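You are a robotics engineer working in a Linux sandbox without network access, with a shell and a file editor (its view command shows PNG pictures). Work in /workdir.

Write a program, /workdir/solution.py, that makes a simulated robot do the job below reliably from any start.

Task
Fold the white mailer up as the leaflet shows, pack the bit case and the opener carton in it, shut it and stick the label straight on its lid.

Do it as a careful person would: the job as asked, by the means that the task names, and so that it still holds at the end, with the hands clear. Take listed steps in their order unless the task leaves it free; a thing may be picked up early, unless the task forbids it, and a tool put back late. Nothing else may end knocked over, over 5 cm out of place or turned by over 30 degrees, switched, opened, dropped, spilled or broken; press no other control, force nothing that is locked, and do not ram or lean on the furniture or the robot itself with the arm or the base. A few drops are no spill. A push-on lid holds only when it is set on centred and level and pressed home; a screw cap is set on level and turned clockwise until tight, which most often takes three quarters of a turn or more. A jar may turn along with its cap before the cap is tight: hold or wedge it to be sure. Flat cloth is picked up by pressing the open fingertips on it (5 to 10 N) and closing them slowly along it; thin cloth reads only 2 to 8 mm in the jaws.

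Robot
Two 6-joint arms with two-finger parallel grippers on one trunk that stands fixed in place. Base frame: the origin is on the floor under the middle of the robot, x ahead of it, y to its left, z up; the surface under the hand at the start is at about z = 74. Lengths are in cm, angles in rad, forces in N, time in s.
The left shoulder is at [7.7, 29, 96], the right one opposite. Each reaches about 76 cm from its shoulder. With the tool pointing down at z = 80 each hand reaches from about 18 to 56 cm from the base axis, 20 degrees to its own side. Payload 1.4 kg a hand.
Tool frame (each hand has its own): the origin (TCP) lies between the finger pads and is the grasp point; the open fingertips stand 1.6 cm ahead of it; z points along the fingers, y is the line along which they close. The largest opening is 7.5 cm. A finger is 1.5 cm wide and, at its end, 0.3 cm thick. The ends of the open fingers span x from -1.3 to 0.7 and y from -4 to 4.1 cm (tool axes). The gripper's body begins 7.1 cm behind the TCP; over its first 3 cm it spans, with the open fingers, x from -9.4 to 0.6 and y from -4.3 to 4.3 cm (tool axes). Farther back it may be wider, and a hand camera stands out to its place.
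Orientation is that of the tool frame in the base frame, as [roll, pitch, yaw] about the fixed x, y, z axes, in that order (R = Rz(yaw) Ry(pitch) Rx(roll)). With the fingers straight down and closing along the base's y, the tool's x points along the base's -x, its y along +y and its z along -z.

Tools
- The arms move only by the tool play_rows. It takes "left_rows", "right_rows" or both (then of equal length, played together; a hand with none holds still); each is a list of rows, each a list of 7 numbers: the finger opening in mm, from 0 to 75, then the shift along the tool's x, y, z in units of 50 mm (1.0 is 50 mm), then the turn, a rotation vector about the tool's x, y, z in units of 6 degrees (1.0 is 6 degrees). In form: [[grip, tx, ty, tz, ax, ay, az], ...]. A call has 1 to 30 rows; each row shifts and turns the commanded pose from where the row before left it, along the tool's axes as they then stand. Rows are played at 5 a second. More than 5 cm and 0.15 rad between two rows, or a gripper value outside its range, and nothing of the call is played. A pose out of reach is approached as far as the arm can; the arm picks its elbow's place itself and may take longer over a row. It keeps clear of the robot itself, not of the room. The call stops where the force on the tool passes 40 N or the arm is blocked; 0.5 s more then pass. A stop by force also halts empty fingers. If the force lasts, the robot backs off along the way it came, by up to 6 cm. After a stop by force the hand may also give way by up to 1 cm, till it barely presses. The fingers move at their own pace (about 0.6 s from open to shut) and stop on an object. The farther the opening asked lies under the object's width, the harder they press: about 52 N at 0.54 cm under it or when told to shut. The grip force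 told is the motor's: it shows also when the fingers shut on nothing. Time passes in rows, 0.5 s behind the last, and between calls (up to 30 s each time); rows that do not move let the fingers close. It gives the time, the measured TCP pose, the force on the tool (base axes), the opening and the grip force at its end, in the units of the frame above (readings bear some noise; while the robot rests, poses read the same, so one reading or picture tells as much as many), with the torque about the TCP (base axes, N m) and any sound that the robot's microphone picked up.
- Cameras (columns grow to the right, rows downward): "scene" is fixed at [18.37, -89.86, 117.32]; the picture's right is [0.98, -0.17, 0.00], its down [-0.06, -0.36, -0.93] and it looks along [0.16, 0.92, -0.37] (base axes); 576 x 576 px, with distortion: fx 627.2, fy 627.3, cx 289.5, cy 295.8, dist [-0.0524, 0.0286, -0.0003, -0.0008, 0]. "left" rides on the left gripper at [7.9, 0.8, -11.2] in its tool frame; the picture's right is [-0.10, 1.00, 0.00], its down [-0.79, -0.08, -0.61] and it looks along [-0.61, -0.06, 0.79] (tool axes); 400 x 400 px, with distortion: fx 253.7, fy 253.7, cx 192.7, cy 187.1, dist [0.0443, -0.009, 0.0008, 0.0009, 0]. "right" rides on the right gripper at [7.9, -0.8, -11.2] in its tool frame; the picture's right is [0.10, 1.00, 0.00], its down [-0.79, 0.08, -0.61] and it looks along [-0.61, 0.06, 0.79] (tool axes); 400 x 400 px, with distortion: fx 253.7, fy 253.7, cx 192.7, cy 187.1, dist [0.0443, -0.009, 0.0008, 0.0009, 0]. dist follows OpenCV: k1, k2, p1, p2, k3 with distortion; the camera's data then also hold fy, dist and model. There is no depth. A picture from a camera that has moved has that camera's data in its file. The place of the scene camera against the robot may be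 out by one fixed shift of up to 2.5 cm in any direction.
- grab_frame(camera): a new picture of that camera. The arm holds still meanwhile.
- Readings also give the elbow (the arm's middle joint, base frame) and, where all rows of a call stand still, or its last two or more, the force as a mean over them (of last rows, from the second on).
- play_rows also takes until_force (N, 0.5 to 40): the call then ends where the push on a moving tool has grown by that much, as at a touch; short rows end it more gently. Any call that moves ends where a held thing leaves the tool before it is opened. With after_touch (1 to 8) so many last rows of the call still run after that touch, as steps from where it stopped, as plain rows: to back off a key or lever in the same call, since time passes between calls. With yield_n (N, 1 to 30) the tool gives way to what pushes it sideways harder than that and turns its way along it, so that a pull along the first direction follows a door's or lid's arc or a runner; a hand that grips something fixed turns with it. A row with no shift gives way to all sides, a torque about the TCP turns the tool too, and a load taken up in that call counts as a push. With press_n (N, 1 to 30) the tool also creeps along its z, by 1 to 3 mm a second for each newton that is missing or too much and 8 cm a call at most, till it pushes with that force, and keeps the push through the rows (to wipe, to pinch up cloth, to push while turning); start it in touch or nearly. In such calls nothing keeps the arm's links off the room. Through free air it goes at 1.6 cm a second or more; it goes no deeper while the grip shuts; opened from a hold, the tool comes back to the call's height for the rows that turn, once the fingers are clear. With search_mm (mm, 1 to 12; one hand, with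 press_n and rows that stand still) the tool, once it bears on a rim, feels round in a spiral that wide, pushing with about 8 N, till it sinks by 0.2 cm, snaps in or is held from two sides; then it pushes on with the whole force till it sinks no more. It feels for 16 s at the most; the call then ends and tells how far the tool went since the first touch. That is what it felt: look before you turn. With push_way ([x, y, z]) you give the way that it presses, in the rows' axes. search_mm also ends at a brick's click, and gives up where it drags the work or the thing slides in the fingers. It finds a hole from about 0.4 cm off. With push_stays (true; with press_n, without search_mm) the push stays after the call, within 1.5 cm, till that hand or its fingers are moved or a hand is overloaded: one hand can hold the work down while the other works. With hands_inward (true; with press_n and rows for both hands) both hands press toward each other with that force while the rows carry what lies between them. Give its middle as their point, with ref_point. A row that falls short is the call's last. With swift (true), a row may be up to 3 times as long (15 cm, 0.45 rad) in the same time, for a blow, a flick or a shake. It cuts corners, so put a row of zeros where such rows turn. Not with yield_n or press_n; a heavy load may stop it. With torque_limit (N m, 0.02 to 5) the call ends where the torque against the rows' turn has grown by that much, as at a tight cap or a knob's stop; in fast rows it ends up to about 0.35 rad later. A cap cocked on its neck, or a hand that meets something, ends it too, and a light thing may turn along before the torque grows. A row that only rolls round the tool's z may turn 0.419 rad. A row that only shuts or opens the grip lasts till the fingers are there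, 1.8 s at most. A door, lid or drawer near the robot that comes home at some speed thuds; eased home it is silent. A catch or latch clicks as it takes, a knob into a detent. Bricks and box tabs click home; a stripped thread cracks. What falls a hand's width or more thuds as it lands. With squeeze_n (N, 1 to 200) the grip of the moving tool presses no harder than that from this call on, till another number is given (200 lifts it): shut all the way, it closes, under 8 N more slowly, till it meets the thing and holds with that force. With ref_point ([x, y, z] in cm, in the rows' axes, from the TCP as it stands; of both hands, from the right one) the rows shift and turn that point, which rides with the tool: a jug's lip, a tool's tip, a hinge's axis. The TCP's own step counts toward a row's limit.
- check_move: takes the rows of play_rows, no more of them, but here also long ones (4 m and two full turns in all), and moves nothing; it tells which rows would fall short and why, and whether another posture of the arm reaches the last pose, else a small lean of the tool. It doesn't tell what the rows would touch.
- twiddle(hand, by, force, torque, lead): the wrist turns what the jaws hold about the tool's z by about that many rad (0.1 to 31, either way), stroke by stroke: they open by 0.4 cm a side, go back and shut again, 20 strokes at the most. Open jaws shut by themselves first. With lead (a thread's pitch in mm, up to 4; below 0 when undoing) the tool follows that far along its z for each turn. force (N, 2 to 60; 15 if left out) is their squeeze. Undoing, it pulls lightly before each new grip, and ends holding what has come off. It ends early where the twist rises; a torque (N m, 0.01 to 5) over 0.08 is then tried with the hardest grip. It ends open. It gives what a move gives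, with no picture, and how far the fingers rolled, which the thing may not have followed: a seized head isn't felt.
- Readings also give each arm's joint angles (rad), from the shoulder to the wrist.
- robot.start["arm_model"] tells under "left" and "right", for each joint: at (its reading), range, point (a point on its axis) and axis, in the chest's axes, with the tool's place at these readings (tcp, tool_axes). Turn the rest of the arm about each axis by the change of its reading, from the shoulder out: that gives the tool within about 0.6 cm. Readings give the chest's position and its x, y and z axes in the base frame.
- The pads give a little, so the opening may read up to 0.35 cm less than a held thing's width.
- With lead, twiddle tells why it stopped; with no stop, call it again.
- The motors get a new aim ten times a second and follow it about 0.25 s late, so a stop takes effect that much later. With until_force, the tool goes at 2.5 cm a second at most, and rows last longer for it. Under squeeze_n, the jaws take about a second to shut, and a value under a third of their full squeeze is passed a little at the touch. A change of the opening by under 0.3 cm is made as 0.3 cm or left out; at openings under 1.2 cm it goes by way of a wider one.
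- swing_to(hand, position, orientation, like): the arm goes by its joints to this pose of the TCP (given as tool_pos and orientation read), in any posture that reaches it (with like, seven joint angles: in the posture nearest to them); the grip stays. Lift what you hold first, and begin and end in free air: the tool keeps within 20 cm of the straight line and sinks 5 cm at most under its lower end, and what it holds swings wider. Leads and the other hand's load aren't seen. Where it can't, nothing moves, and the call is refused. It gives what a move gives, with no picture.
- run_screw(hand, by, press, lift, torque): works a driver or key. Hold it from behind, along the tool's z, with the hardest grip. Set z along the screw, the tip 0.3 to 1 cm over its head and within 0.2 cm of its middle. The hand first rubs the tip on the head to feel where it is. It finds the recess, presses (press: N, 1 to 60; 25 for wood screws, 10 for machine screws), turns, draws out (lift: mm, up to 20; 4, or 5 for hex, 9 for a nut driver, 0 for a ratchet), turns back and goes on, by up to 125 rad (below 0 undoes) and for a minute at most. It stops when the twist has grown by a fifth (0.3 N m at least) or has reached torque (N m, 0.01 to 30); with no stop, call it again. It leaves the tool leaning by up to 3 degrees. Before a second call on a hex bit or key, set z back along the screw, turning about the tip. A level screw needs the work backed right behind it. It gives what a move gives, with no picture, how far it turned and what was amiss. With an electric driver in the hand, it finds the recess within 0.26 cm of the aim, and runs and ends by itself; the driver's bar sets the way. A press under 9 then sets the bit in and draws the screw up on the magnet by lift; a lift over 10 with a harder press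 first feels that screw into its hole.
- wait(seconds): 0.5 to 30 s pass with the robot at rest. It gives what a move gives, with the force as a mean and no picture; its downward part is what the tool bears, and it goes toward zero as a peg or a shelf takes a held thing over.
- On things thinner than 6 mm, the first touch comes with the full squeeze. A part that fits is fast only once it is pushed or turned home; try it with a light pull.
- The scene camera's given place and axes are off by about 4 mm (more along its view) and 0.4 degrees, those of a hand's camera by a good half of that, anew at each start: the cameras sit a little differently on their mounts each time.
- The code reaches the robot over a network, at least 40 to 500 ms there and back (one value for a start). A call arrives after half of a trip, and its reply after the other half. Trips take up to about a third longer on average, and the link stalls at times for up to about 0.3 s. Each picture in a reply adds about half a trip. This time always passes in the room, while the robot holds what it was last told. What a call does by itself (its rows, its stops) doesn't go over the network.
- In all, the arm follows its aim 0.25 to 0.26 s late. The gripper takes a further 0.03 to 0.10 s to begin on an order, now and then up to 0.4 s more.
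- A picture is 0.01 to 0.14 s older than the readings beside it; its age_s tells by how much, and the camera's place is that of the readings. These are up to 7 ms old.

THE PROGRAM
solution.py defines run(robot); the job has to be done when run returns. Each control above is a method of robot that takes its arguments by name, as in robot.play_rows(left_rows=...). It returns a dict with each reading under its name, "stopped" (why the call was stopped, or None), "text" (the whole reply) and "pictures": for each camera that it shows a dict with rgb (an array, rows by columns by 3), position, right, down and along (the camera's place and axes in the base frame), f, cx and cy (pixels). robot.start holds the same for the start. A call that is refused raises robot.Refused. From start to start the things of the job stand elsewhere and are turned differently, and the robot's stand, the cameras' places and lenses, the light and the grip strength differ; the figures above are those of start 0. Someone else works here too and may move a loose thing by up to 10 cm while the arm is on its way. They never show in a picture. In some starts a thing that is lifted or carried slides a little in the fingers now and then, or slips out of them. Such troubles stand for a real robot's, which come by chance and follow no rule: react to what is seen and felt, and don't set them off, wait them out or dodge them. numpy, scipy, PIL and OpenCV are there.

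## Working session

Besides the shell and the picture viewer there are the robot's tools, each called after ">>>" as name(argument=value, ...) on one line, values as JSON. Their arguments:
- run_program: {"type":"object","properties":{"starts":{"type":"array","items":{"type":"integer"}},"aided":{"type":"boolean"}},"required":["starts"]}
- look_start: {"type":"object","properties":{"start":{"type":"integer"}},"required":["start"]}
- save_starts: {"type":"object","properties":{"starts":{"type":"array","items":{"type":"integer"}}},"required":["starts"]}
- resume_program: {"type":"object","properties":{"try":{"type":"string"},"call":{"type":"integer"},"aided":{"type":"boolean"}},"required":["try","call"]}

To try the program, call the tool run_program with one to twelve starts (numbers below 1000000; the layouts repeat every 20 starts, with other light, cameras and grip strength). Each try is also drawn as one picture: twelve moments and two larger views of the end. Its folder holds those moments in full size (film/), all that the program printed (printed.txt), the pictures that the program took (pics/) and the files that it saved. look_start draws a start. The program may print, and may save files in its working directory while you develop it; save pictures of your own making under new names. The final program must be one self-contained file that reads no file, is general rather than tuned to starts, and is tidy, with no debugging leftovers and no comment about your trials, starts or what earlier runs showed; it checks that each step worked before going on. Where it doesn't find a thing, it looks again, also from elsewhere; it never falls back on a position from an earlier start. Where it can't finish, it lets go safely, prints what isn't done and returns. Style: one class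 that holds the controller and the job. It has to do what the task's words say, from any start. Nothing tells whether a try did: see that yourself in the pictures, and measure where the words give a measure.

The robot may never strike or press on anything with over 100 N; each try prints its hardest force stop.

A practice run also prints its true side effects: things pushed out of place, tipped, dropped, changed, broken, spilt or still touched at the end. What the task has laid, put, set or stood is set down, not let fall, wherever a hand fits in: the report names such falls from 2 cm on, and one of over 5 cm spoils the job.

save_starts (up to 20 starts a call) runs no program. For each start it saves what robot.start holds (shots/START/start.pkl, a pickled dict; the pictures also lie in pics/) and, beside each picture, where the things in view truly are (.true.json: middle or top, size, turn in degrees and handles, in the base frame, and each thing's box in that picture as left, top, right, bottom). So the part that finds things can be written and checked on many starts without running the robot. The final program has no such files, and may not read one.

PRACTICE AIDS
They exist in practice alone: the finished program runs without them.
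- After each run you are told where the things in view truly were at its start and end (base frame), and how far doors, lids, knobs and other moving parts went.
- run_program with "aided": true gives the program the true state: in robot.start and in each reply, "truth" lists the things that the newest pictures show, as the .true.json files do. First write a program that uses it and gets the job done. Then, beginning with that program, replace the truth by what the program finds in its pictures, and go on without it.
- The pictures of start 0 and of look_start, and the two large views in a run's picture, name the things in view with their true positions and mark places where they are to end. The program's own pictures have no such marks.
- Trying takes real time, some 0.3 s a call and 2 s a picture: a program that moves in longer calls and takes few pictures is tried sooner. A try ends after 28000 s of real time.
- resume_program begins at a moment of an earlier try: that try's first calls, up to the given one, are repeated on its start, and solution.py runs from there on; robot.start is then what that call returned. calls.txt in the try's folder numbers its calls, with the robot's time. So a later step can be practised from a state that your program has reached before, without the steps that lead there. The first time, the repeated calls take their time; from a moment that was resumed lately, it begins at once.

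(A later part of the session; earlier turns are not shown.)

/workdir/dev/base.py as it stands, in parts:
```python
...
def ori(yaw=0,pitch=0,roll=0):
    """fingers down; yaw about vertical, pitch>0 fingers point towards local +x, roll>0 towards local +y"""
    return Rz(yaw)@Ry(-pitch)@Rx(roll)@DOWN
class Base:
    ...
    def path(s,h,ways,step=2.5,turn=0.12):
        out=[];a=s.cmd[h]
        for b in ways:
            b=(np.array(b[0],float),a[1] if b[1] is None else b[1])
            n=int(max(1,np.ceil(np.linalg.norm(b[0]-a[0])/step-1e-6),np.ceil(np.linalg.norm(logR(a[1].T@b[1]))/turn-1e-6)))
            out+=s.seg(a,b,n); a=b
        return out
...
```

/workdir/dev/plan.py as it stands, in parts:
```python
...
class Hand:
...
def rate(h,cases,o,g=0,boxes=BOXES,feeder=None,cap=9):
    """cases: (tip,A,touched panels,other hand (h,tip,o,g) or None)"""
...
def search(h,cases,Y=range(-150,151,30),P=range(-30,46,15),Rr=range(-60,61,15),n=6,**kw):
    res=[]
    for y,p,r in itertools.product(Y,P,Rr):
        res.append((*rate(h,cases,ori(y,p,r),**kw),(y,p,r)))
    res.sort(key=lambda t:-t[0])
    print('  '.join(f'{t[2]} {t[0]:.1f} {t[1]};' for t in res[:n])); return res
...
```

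```bash
cd /workdir; cat > tmp/q.py <<'E'
import sys; sys.path.insert(0,'/workdir/dev')
from plan import *
rad=np.radians
arc=lambda a,r=12,Y=6.5,off=0.8:[5.4+r*np.cos(rad(a))+off*np.sin(rad(a)),Y,r*np.sin(rad(a))-off*np.cos(rad(a))]
BX=[(34,-8,0),(34,4,0)]
A=lambda a:dict(front=80,back=a,lid=6 if a>45 else 0,Lwing=15)
for nm,cs in (('under',[(arc(42,off=2.5,Y=y),A(42),(),None) for y in (6.5,10,14)]),('38',[(arc(42),A(42),('lid','Lwing'),None)]),('90',[(arc(93),A(90),('lid','Lwing'),None)]),('136',[(arc(139),A(136),('lid','Lwing'),None)])):
  print(nm); search(L,cs,Y=range(-30,61,15),P=range(-45,31,15),Rr=range(-85,-44,10),boxes=BX,n=8)
E
python3 tmp/q.py
```

```text
under
(30, -45, -45) 0.6 box-fin;  (30, -45, -55) 0.6 box-fin;  (15, -30, -65) 0.5 box-mid;  (15, -15, -85) 0.4 table;  (15, -30, -55) 0.4 box-mid;  (0, 0, -75) 0.4 box-fin;  (15, -30, -45) 0.3 box-mid;  (15, 0, -85) 0.2 box-fin;
38
(60, 30, -55) 2.8 box-tip;  (60, 30, -45) 2.6 box-tip;  (60, 30, -65) 2.5 box-mid;  (60, 15, -45) 2.4 own-fin;  (45, 30, -45) 2.4 box-tip;  (45, 30, -55) 2.2 own-fin;  (60, 15, -55) 2.1 own-fin;  (30, 30, -45) 2.1 own-fin;
90
(-15, 0, -65) 3.0 box-mid;  (-30, 15, -55) 2.8 box-mid;  (0, -30, -55) 2.7 own-fin;  (-30, 30, -55) 2.7 own-fin;  (15, -45, -45) 2.7 own-fin;  (-15, 15, -65) 2.6 own-fin;  (-30, 30, -65) 2.5 reach;  (-15, 15, -55) 2.5 box-mid;
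136
(-15, 30, -65) 2.8 box-tip;  (0, 15, -45) 2.7 box-mid;  (30, -45, -45) 2.7 box-fin;  (-15, 15, -55) 2.7 box-tip;  (-15, 15, -65) 2.7 box-tip;  (30, -30, -45) 2.6 box-tip;  (-15, 30, -55) 2.6 box-mid;  (0, 15, -55) 2.6 own-fin;
```

```bash
cd /workdir; cat > tmp/q.py <<'E'
import sys; sys.path.insert(0,'/workdir/dev')
from plan import *
rad=np.radians
for xc,yc in ((32,-10),(32,6),(35,-10),(35,0),(35,6),(38,0)):
    out=[]
    for y,p in ((-90,50),(-90,60),(-90,70),(-90,80),(-90,90),(90,-70),(90,-80),(90,-90)):
      r=[]
      for a in (38,60,90,115,138):
        o=Ry(90-a)@ori(y,p,0); tip=np.array([5.4,6.3,0.13])+11*np.array([np.cos(rad(a)),0,np.sin(rad(a))])
        r.append(rate(L,[(tip,dict(front=80,back=a),('lid','Lwing'),None)],o,g=15,boxes=[(xc,yc,0)]))
      m=min(r); out.append(f'{p}:{m[0]:.1f} {m[1]}@{r.index(m)}')
    print(xc,yc,out)
for a in (38,60,90,115,138):
    o=Ry(90-a)@ori(-90,70,0); tip=np.array([5.4,6.3,0.13])+11*np.array([np.cos(rad(a)),0,np.sin(rad(a))])
    print(np.degrees(Hand(L,tip,o,0,(35,0,0)).q))
E
python3 tmp/q.py
```

```text
32 -10 ['50:-7.2 reach@0', '60:-3.7 reach@0', '70:-1.5 reach@4', '80:-3.7 reach@4', '90:-5.7 reach@4', '-70:-7.6 reach@0', '-80:-10.0 reach@1', '-90:-10.8 reach@2']
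32 6 ['50:-5.8 reach@0', '60:-5.6 reach@0', '70:-5.5 reach@0', '80:-2.9 reach@0', '90:-10.8 reach@2', '-70:-0.8 reach@0', '-80:-2.3 table@0', '-90:-4.7 reach@0']
35 -10 ['50:-9.9 reach@0', '60:-6.4 reach@0', '70:-0.5 reach@4', '80:-2.5 reach@4', '90:-4.6 reach@4', '-70:-6.6 reach@0', '-80:-10.4 reach@1', '-90:-10.8 reach@2']
35 0 ['50:-8.7 reach@0', '60:-6.5 reach@0', '70:-4.1 reach@0', '80:-3.4 reach@4', '90:-6.6 reach@4', '-70:0.0 reach@4', '-80:-2.9 reach@1', '-90:-10.8 reach@2']
35 6 ['50:-8.4 reach@0', '60:-6.7 reach@0', '70:-5.6 reach@0', '80:-5.6 reach@0', '90:-11.3 reach@0', '-70:-2.6 reach@0', '-80:-1.3 reach@0', '-90:-6.2 reach@0']
38 0 ['50:-11.4 reach@0', '60:-9.2 reach@0', '70:-6.7 reach@0', '80:-1.5 reach@4', '90:-5.1 reach@4', '-70:-1.9 reach@0', '-80:-2.3 reach@1', '-90:-10.8 reach@2']
[  9.   92.4  13.8 103.5  14.  -66.7]
[ 10.2  54.1  76.6  49.8  17.2 -59. ]
[ 13.2  26.2 122.8  -1.2  23.8 -55.5]
[ 17.7  18.9 151.2 -43.9  31.6 -58.4]
[ 23.6  42.8 166.3 -98.5  40.6 -65.7]
```

```bash
cd /workdir; ls; ls dev; wc -l dev/*.py; cat solution.py
```

```text
crop.sh
dev
last.sh
pics
runs
sheet.sh
shots
solution.py
start0
tmp
__pycache__
base.py
bm.py
cal1.py
cal2.py
cal3.py
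cal4.py
cal5.py
cal6.py
edge.py
ex2.py
exp.py
flat.py
geo.py
hm.py
kin.py
lay.py
plan.py
show.py
snaps.py
tmpl.py
vis.py
   68 dev/base.py
   72 dev/bm.py
   15 dev/cal1.py
   22 dev/cal2.py
   38 dev/cal3.py
   28 dev/cal4.py
   26 dev/cal5.py
   17 dev/cal6.py
   13 dev/edge.py
   91 dev/ex2.py
   72 dev/exp.py
   70 dev/flat.py
   28 dev/geo.py
   43 dev/hm.py
   67 dev/kin.py
   27 dev/lay.py
   74 dev/plan.py
   19 dev/show.py
   10 dev/snaps.py
   40 dev/tmpl.py
   21 dev/vis.py
  861 total
import sys; sys.path.insert(0,'/workdir/dev')
from ex2 import *
rad=np.radians
def run(robot):
    b=Ex(robot,11,'back'); L,R=H; b.show=('front',); b.quiet=('Lwing','Rwing','Rbear')
    if b.todo('back'):
        b.go(L,([-10.5,8,11],ori(-90,30,15)))
        o=ori(60,30,0)
        b.go(R,([3,-10,12],o),([3.5,-5,2],o),g=0); b.mv(R,([3.8,-5,0.4],o),([3.8,-5,0.4],o,[0,0,-26]),step=0.7)
        o=ori(-90,30,15)
        arc=lambda a,r=4.6:([-5.4-r*np.cos(rad(a))-0.5*np.sin(rad(a)),6,0.13+r*np.sin(rad(a))-0.5*np.cos(rad(a))],o)
        b.go(L,([-10.5,5,9],o),arc(40),g=0)
        for top,w in ((145,0),(145,5),(145,30),(145,60),(145,0)):
            b.mv(L,*[arc(a) for a in np.linspace(50,top,10)],step=1.5); b.angles(f'cmd {top}')
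            for i in range(0,w,30): b.upd(b.robot.wait(seconds=min(w,30))); b.angles(f'wait {w}')
            b.mv(L,*[arc(a) for a in np.linspace(top,45,6)],step=2.5); b.angles('   rel')
        b.upd(b.robot.wait(seconds=30)); b.angles('later')
```

```bash
cd /workdir; cat dev/kin.py dev/base.py dev/exp.py dev/ex2.py
```

```text
import numpy as np
from scipy.spatial.transform import Rotation as Rot
def rv(v): return Rot.from_rotvec(v).as_matrix()
def logR(R): return Rot.from_matrix(R).as_rotvec()
def Rx(d): return rv([np.radians(d),0,0])
def Ry(d): return rv([0,np.radians(d),0])
def Rz(d): return rv([0,0,np.radians(d)])
DOWN=np.diag([-1.,1,-1])
IDX=[0,1,3,4,5,6]
def axrot(a,t):
    K=np.array([[0,-a[2],a[1]],[a[2],0,-a[0]],[-a[1],a[0],0]])
    return np.eye(3)+np.sin(t)*K+(1-np.cos(t))*K@K
class Arm:
    def __init__(s,m,chest=(0,0,96.)):
        s.at=np.array(m['at'])[IDX]; s.rng=np.array(m['range'])[IDX]
        s.pt=np.array(m['point'])[IDX]+chest; s.ax=np.array(m['axis'])[IDX]
        s.ax/=np.linalg.norm(s.ax,axis=1)[:,None]
        s.tcp=np.array(m['tcp'])+chest
        u,_,v=np.linalg.svd(np.array(m['tool_axes']).T); s.R=u@v
    def fk(s,q,full=False):
        R=np.eye(3); t=np.zeros(3); P=[];A=[]
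        for i in range(6):
            P.append(R@s.pt[i]+t); A.append(R@s.ax[i])
            Q=axrot(s.ax[i],q[i]-s.at[i])
            t=t+R@(s.pt[i]-Q@s.pt[i]); R=R@Q
        p=R@s.tcp+t
        if full: return p,R@s.R,np.array(P),np.array(A)
        return p,R@s.R
    def jac(s,q):
        p,R,P,A=s.fk(q,True)
        return p,R,np.vstack([np.cross(A,p-P).T,A.T])
    def ik(s,p,R,q0=None,it=60):
        q=np.array(s.at if q0 is None else q0,float)
        W=np.array([1,1,1,20,20,20.])
        for i in range(it):
            pp,RR,J=s.jac(q)
            e=np.r_[p-pp,logR(R@RR.T)]*W
            if np.linalg.norm(e)<1e-3: break
            J=J*W[:,None]
            d=np.linalg.solve(J.T@J+0.5*np.eye(6),J.T@e)
            d*=min(1,0.4/np.abs(d).max())
            q=q+d
        return q,np.linalg.norm(e),np.minimum(q-s.rng[:,0],s.rng[:,1]-q)
SG={'left':1,'right':-1}
LIM=np.array([[-2.583,3.019],[-1.536,2.059],[0.035,3.054],[-1.536,1.536],[0.035,3.107],[-2.059,2.059]])
EX,EY,EZ=np.eye(3)
def afk(h,q,full=False):
    s=SG[h]; B=np.array([6,30.*s,96]); R1=axrot(EZ,-s*q[0]); S=B+R1@[2.,0,0]
    R2=R1@axrot(EY,q[1]); E=S+R2@[0,0,26.4]
    R3=R2@axrot(EY,q[2]-np.pi/2); F=E+R3@[24.5,0,6.]
    R4=R3@axrot(EY,q[3]-np.pi/2); W=F+R4@[0,0,-7.4]
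    R5=R4@axrot(EX,s*(q[4]-np.pi/2)); R=R5@axrot(EZ,s*q[5])@DOWN
    p=W+R@[4.405,0,16.63]
    if full: return p,R,np.array([B,S,E,F,W,W]),np.array([-s*EZ,R1[:,1],R1[:,1],R1[:,1],s*R4[:,0],s*R5[:,2]])
    return p,R
def aik(h,p,R):
    s=SG[h]; W=p-R@[4.405,0,16.63]-[6,30.*s,96]; th=np.arctan2(W[1],W[0])
    M=axrot(EZ,-th)@R@DOWN
    psi=np.arctan2(M[0,2],M[2,2]); a5=np.arcsin(np.clip(-M[1,2],-1,1)); a6=np.arctan2(M[1,0],M[1,1])
    r=np.hypot(W[0],W[1])-2+7.4*np.sin(psi); z=W[2]+7.4*np.cos(psi)
    L2=np.hypot(24.5,6); d=np.hypot(r,z); c=(d*d-26.4**2-L2*L2)/(2*26.4*L2)
    b=np.arccos(np.clip(c,-1,1))
    q2=np.arctan2(r,z)-np.arctan2(L2*np.sin(b),26.4+L2*np.cos(b))
    q3=b-np.arctan2(24.5,6)+np.pi/2
    q=np.array([-s*th,q2,q3,psi-q2-q3+np.pi,s*a5+np.pi/2,s*a6])
    m=min(np.minimum(q-LIM[:,0],LIM[:,1]-q).min(),b-0.25 if c<1 else -0.25-(c-1))
    return q,m
import numpy as np, time, pickle, json, cv2
from kin import *
np.set_printoptions(suppress=True,precision=2,linewidth=200)
H=('left','right')
def pose(r,h):
    return np.array(r[h+'_tool_pos'],float), Rot.from_euler('xyz',r[h+'_orientation']).as_matrix()
def ori(yaw=0,pitch=0,roll=0):
    """fingers down; yaw about vertical, pitch>0 fingers point towards local +x, roll>0 towards local +y"""
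    return Rz(yaw)@Ry(-pitch)@Rx(roll)@DOWN
class Base:
    def __init__(s,robot):
        s.robot=robot; s.r=robot.start
        s.cmd={h:pose(s.r,h) for h in H}
        s.grip={h:75. for h in H}
        st=pickle.load(open('/workdir/shots/0/start.pkl','rb'))
        s.arm={h:Arm(st['arm_model'][h]) for h in H}
        s.truth={}; s.upd(s.r); s.n=0; s.log=[]
    def upd(s,r):
        for t in r.get('truth') or []: s.truth[t['name'].replace('white mailer ','')]=t
    def q(s,h): return np.array(s.r[h+'_joint angles'])[IDX]
    def seg(s,a,b,n):
        w=logR(a[1].T@b[1])
        return [(a[0]+(b[0]-a[0])*i/n,a[1]@rv(w*i/n)) for i in range(1,n+1)]
    def path(s,h,ways,step=2.5,turn=0.12):
        out=[];a=s.cmd[h]
        for b in ways:
            b=(np.array(b[0],float),a[1] if b[1] is None else b[1])
            n=int(max(1,np.ceil(np.linalg.norm(b[0]-a[0])/step-1e-6),np.ceil(np.linalg.norm(logR(a[1].T@b[1]))/turn-1e-6)))
            out+=s.seg(a,b,n); a=b
        return out
    def play(s,paths,grips={},quiet=False,**kw):
        n=max(len(p) for p in paths.values())
        paths={h:list(p)+[p[-1]]*(n-len(p)) for h,p in paths.items()}
        for h,g in grips.items():
            if g is not None: s.grip[h]=g
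        for k in range(0,n,30):
            args={}
            for h,p in paths.items():
                a=s.cmd[h];rows=[]
                for b in p[k:k+30]:
                    rows.append([float(s.grip[h]),*map(float,a[1].T@(b[0]-a[0])/5),*map(float,np.degrees(logR(a[1].T@b[1]))/6)]); a=b
                args[h+'_rows']=rows; s.cmd[h]=a
            s.r=s.robot.play_rows(**args,**kw); s.upd(s.r)
            odd=[l for l in s.r['text'].split('\n') if not l.startswith(('left_','right_','chest','clock')) and 'joints allow' not in l]
            odd=[l[:110] for l in odd if not l.startswith('stops so far') and 'changed by as much' not in l]
            s.log.append((dict(s.cmd),{k:v for k,v in s.r.items() if k not in('pictures','text')})); pickle.dump(s.log,open('calls.pkl','wb'))
            for h in paths:
                p,R=pose(s.r,h)
                if not quiet or odd: print(f"[{s.r['clock']:.1f}] {h} cmd",s.cmd[h][0],'err',p-s.cmd[h][0],'rot',np.degrees(logR(R@s.cmd[h][1].T)).round(1),'F',s.r[h+'_contact_force'],'open',s.r[h+'_opening'],odd or '')
            if s.r['stopped'] or any('out of reach' in l for l in odd):
                for h in paths: s.cmd[h]=pose(s.r,h)
                return False
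        return True
    def go(s,h,p,R=None,g=None,step=2.5,**kw):
        return s.play({h:s.path(h,[(p,R)],step)},{h:g},**kw)
    def rel(s,h,d,**kw): return s.go(h,s.cmd[h][0]+np.array(d,float),**kw)
    def pic(s,c,name=None):
        g=s.robot.grab_frame(camera=c); s.upd(g); P=g['pictures'][c]
        s.n+=1
        pickle.dump(dict(pic=P,cam=c,r={k:v for k,v in s.r.items() if k!='pictures'},truth=s.truth,cmd=s.cmd),open(f'p{s.n:02d}_{name or c}.pkl','wb'))
        return P
    def frame(s):
        m=s.truth['white mailer']; c=np.array(m['centre']); c[2]=74.
        a=m['yaw']+90
        a=(a+90)%180-90
        return c,a
    def angles(s):
        print('   angles',{n:t['now'] for n,t in s.truth.items() if 'now' in t and abs(t['now'])>0.4},s.truth['white mailer']['centre'],s.truth['white mailer']['yaw'],s.truth['white mailer']['tilt'])
from base import *
import builtins,base
_log=open('log.txt','w')
def log(*a): builtins.print(*a,file=_log,flush=True)
base.print=log
def grav(h,q):
    p,R,P,A=afk(h,q,True)
    ms=[(1.4,(P[1]+P[2])/2,1),(1.0,(P[2]+P[3])/2,2),(0.45,(P[3]+P[4])/2,3),(0.4,P[4]+R@[0,0,2],4),(0.6,P[4]+R@[0.5,0,9],5)]
    return np.array([sum(np.cross(c-P[j],[0,0,-9.81*m])@A[j] for m,c,k in ms if k>=j)/100 for j in range(6)])
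class Halt(Exception): pass
KJ=np.array([200,300,250,30,15,15.])
FR={0:([29.2,-3.4,74],8.6),3:([36.9,-8.0,74],-7.7),11:([37.8,2.7,74],2.8)}
class Exp(Base):
    lenient=False
    """poses are fingertip poses in the box frame"""
    def __init__(s,robot,start=0):
        super().__init__(robot); M=pickle.load(open('/workdir/tmp/models.pkl','rb')); s.x={h:M[start,h] for h in H}
        s.c=np.array(FR[start][0],float); s.a=FR[start][1]
        s.tip={h:s.where(h) for h in H}
    def true(s,h,p,R):
        x=s.x[h]; q=aik(h,p,R)[0]; p,R=afk(h,q+x[:6]+x[12:18]*grav(h,q)); c=np.array([35,0,74.]); Q=rv(x[21:24])
        return Q@(p-c)+c+x[18:21],Q@R
    def read(s,h,p,R):
        a,A=p.copy(),R.copy()
        for i in range(4):
            b,B=s.true(h,a,A); a=a+p-b; A=R@B.T@A
        return a,A
    def where(s,h):
        p,R=s.true(h,*pose(s.r,h)); Q=Rz(-s.a)
        return Q@(p+R@[0,0,1.6]-s.c),Q@R
    def tocmd(s,h,p,R,F=None):
        R=Rz(s.a)@R; p,R=s.read(h,s.c+Rz(s.a)@p-R@[0,0,1.6],R)
        if F is None or not np.any(F): return p,R
        q=aik(h,p,R)[0]; _,_,P,A=afk(h,q,True)
        return afk(h,q+np.cross(A,p+R@[0,0,1.6]-P)@(Rz(s.a)@F)/100/KJ)
    def mk(s,h,ways,step):
        out=[];a=s.tip[h]; f0=a[2] if len(a)>2 else np.zeros(3)
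        for b in ways:
            f=np.array(b[2] if len(b)>2 else [0,0,0],float)
            b=(np.array(b[0],float),a[1] if b[1] is None else b[1])
            n=int(max(1,np.ceil(np.linalg.norm(b[0]-a[0])/step-1e-6),np.ceil((np.linalg.norm(logR(a[1].T@b[1]))+0.012*np.linalg.norm(f-f0))/0.11-1e-6),np.ceil(np.linalg.norm(f-f0)/5)))
            out+=[(*w,f0+(f-f0)*(i+1)/n) for i,w in enumerate(s.seg(a,b,n))]; a=(*b,f); f0=f
        s.tip[h]=a; out=[s.tocmd(h,*w) for w in out]
        m=min(aik(h,*w)[1] for w in out)
        if m<0.02: log('!!! reach',h,m,np.degrees(aik(h,*min(out,key=lambda w:aik(h,*w)[1]))[0]))
        return out
    def mv(s,h,*ways,g=None,step=2.5,free=False,**kw):
        if not isinstance(ways[0],tuple): ways=[(ways[0],ways[1] if len(ways)>1 else None)]
        ok=s.play({h:s.mk(h,ways,step)},{h:g},quiet=True,**kw)
        if not ok: s.tip[h]=s.where(h)
        p,R=s.where(h); log(f"[{s.r['clock']:.1f}]",h,'tip',p,'err',p-s.tip[h][0],np.degrees(logR(R@s.tip[h][1].T)).round(),'F',(Rz(-s.a)@s.r[h+'_contact_force']).round(),s.r[h+'_opening'])
        if not ok and not s.lenient: raise Halt()
        if free:
            p,R=pose(s.r,h); s.cmd[h]=(s.cmd[h][0]+0.6*(p-s.cmd[h][0]),rv(0.6*logR(R@s.cmd[h][1].T))@s.cmd[h][1])
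        return ok
    def d(s,h,d,**kw): return s.mv(h,s.tip[h][0]+np.array(d,float),**kw)
    def angles(s,tag=''):
        m=s.truth['white mailer']
        log('   ',tag,{n.replace('left ','L').replace('right ','R').replace(' wall',''):t['now'] for n,t in s.truth.items() if 'now' in t and abs(t['now'])>0.4},'box',Rz(-s.a)@(m['centre']-s.c),round(m['yaw']+90-s.a),m['tilt'])

    def fin(s,p,R,side,g):
        """tip-centre position that puts the inner edge of the finger on tool side +-y at p"""
        return np.array(p,float)-R@[0,side*g/20,0]
    def hold(s,h,x,y,o,d=0.8,g=0):
        s.mv(h,[x,y,6],o,g=g,free=True)
        s.mv(h,[x,y,1.4],free=True)
        z0=max(abs(o[2,0])*0.6+abs(o[2,1])*(0.2+g/20),0)
        s.mv(h,[x,y,0.26+z0-d],step=0.4)
    def reframe(s):
        m=s.truth['white mailer']; s.c=np.array([*m['centre'][:2],74.])
        if abs(m['yaw']+90-s.a)>0.7: s.a=m['yaw']+90
        s.tip={h:s.where(h) for h in H}
from exp import *
from bm import *
import os
class Count:
    def __init__(s,r): s._r=r; s.n=0; s.start=r.start; s.Refused=r.Refused
    def __getattr__(s,k):
        f=getattr(s._r,k)
        def g(**kw): s.n+=1; return f(**kw)
        return g
class Ex(Exp):
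    def __init__(s,robot,start,frm=None):
        super().__init__(Count(robot),start); s.A={}; s.frm=frm; s.shots=[]
        if frm:
            d=pickle.load(open(f'/workdir/tmp/st_{frm}.pkl','rb')); s.robot.n=d.pop('calls'); s.__dict__.update(d)
    def todo(s,name):
        if s.frm==name: s.frm=None; return True
        if s.frm: return False
        pickle.dump(dict(cmd=s.cmd,grip=s.grip,truth=s.truth,tip=s.tip,c=s.c,a=s.a,calls=s.robot.n),open(f'/workdir/tmp/st_{name}.pkl','wb'))
        log('==',name,os.path.basename(os.getcwd()),'call',s.robot.n); return True
    def ang(s):
        return {k:s.truth[v]['now'] for k,v in NAME.items() if v in s.truth}
    def angles(s,tag=''):
        m=s.truth['white mailer']
        log('   ',tag,' '.join(f'{k}={v:.0f}' for k,v in s.ang().items() if abs(v)>1.4),'| box',Rz(-s.a)@(m['centre']-s.c),round(m['yaw']+90-s.a),m['tilt'])
    def parts(s,h,tip=None):
        p,R=(tip or s.where(h))[:2]; R=Rz(s.a)@R; p=s.c+Rz(s.a)@p-R@[0,0,1.6]
        return [(a-s.c)@Rz(s.a) for a in hand(h,p,R,s.r[h+'_opening'])]
    def snap(s,tag):
        s.angles(tag); s.shots.append((tag,s.ang(),{h:s.parts(h) for h in H})); pickle.dump(s.shots,open('snaps.pkl','wb'))
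    def two(s,W,G={},step=2.5,**kw):
        ok=s.play({h:s.mk(h,w,step) for h,w in W.items()},G,quiet=True,**kw)
        for h in W:
            if not ok: s.tip[h]=s.where(h)
            p,R=s.where(h); log(f"[{s.r['clock']:.1f}]",h,'tip',p,'err',p-s.tip[h][0],'F',Rz(-s.a)@s.r[h+'_contact_force'],s.r[h+'_opening'])
    def low(s,o,g=0): return abs(o[2,0])*0.6+abs(o[2,1])*(0.3+g/20)
    def hold(s,h,x,y,o,d=1.0,g=0,via=()):
        s.mv(h,*via,([x,y,2.0],o),g=g,free=True)
        s.mv(h,[x,y,0.26+s.low(o,g)-d],step=0.6)
    def press(s,h,x,y,o,N=25,via=()):
        s.mv(h,*via,([x,y,2.0],o),g=0,free=True); p=[x,y,0.1+s.low(o,0)]
        s.mv(h,(p,o),(p,o,[0,0,-N]),step=0.7)
    def lift(s,h,edge,u,o,L_,pre,top,g=60):
        edge=np.array([*edge,0.]);u=np.array([*u,0.]); side=np.sign(o[:,1]@u)
        F=lambda p: s.fin(p,o,side,g)-o@[0.6*np.sign(-o[2,0])*min(1,abs(o[2,0])*10),0,0]
        s.mv(h,(F(edge+0.6*u+[0,0,4]),o),(F(edge+0.6*u+[0,0,1.2]),o),g=g,free=True)
        z0=F(edge)[2]
        s.mv(h,F(edge+0.6*u+[0,0,-0.7]),step=0.5)
        z=s.where(h)[0][2]-z0+0.12; log('z',round(z,2))
        s.mv(h,(F(edge+0.6*u+[0,0,z]),None),(F(edge-pre*u+[0,0,z]),None),step=0.5); s.snap('pushed')
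        W=[(F(edge-L_*u+(L_-pre)*(u*np.cos(a))+EZ*np.sin(a)*(L_-pre*0.2)+[0,0,z]),None) for a in np.radians([1.5,3,4.5,6,8,*np.linspace(8,top,7)[1:]])]
        s.mv(h,*W,step=1.2); s.snap('lifted')
        s.d(h,(pre+2.5)*u+[0,0,1.5]); s.angles('released')
    def ear(s,h,n,o,top=105,r=3.3,rho=3.4,via=()):
        sg=SG[h]; A=s.ang(); k=-1 if 'fear' in n else 1
        P=lambda e,rho=rho:pt({**A,n:e},n,[k*(5.4+r),sg*(9+rho),-0.55])
        s.mv(h,*via,(P(-20)+[0,sg*4,6],o),(P(-20),o),g=0,free=True)
        s.mv(h,*[(P(e),o) for e in np.linspace(-10,top,8)],step=1.5); s.snap(n)
        s.mv(h,*[(P(e),o) for e in np.linspace(top,25,4)],(P(25)+[0,sg*3,5],o),step=2,free=True); s.angles('  rel')
    def jaws(s,h,P1,P2,yaw=0,pitch=0,X=0):
        """(Y,z) of the inner faces of the inner and the outer fingertip"""
        sg=SG[h]; d=np.subtract(P2,P1); c=np.add(P1,P2)/2
        return ([X,sg*c[0],c[1]],Rx(sg*np.degrees(np.arctan2(d[1],d[0])))@ori(sg*yaw,pitch,0)),10*np.hypot(*d)
    def ear2(s,h,k,o,via=()):
        sg=SG[h]; P=lambda x,y,z:([k*x,sg*y,z],o)
        s.mv(h,*via,P(8.3,17,7),P(8.3,12.3,1.8),g=0,free=True)
        s.mv(h,P(4.5,12.5,2.0),P(3.0,11.3,2.5),P(2.8,9.3,3.2),P(3.4,7.6,3.6),step=1.2); s.snap('ear')
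        s.mv(h,P(3.4,10,3.6),P(4,14,4),P(4,16,9),step=2,free=True); s.angles('  rel')
    def upd(s,r):
        super().upd(r)
        if r.get('truth'): s.fresh={t['name'].replace('white mailer ','') for t in r['truth']}
    def angles(s,tag=''):
        m=s.truth['white mailer']; f=lambda k:'' if NAME[k] in s.fresh else '?'
        log('   ',tag,' '.join(f'{k}={v:.0f}{f(k)}' for k,v in s.ang().items() if (abs(v)>1.4 and k not in s.quiet) or k in s.show),'| box',Rz(-s.a)@(m['centre']-s.c),round(m['yaw']+90-s.a),m['tilt'])
    quiet=();show=()
    def go(s,h,*ways,g=None,A=None,**kw):
        """free move with a clearance report"""
        g0=s.grip[h] if g is None else g; A={**s.ang(),**(A or {})}; a=s.tip[h]; worst={}
        for b in ways:
            b=(np.array(b[0],float),a[1] if b[1] is None else b[1])
            for p,R in s.seg(a,b,int(np.linalg.norm(b[0]-a[0])/2)+1):
                Q=Rz(s.a)@R; parts=[(x-s.c)@Rz(s.a) for x in hand(h,s.c+Rz(s.a)@p-Q@[0,0,1.6],Q,g0/10)]
                for n,(w,d) in clear(parts,A,0.5).items():
                    if d<worst.get(n,(9,))[0]: worst[n]=(float(d),w,p.round())
            a=b
        if worst: log('   near',worst)
        return s.mv(h,*ways,g=g,free=True,**kw)
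    def ear2(s,h,k,o,via=()):
        sg=SG[h]; P=lambda x,y,z:([k*x,sg*y,z],o)
        s.go(h,*via,P(10,16,7),P(10,11.9,2.0),g=0)
        s.mv(h,P(4.8,12.2,2.0),P(3.0,11.3,2.5),P(2.8,9.3,3.2),P(3.4,7.6,3.6),step=1.2); s.snap('ear')
        s.mv(h,P(3.4,10,3.6),P(4,14,4),P(4,16,9),step=2); s.angles('  rel')
```

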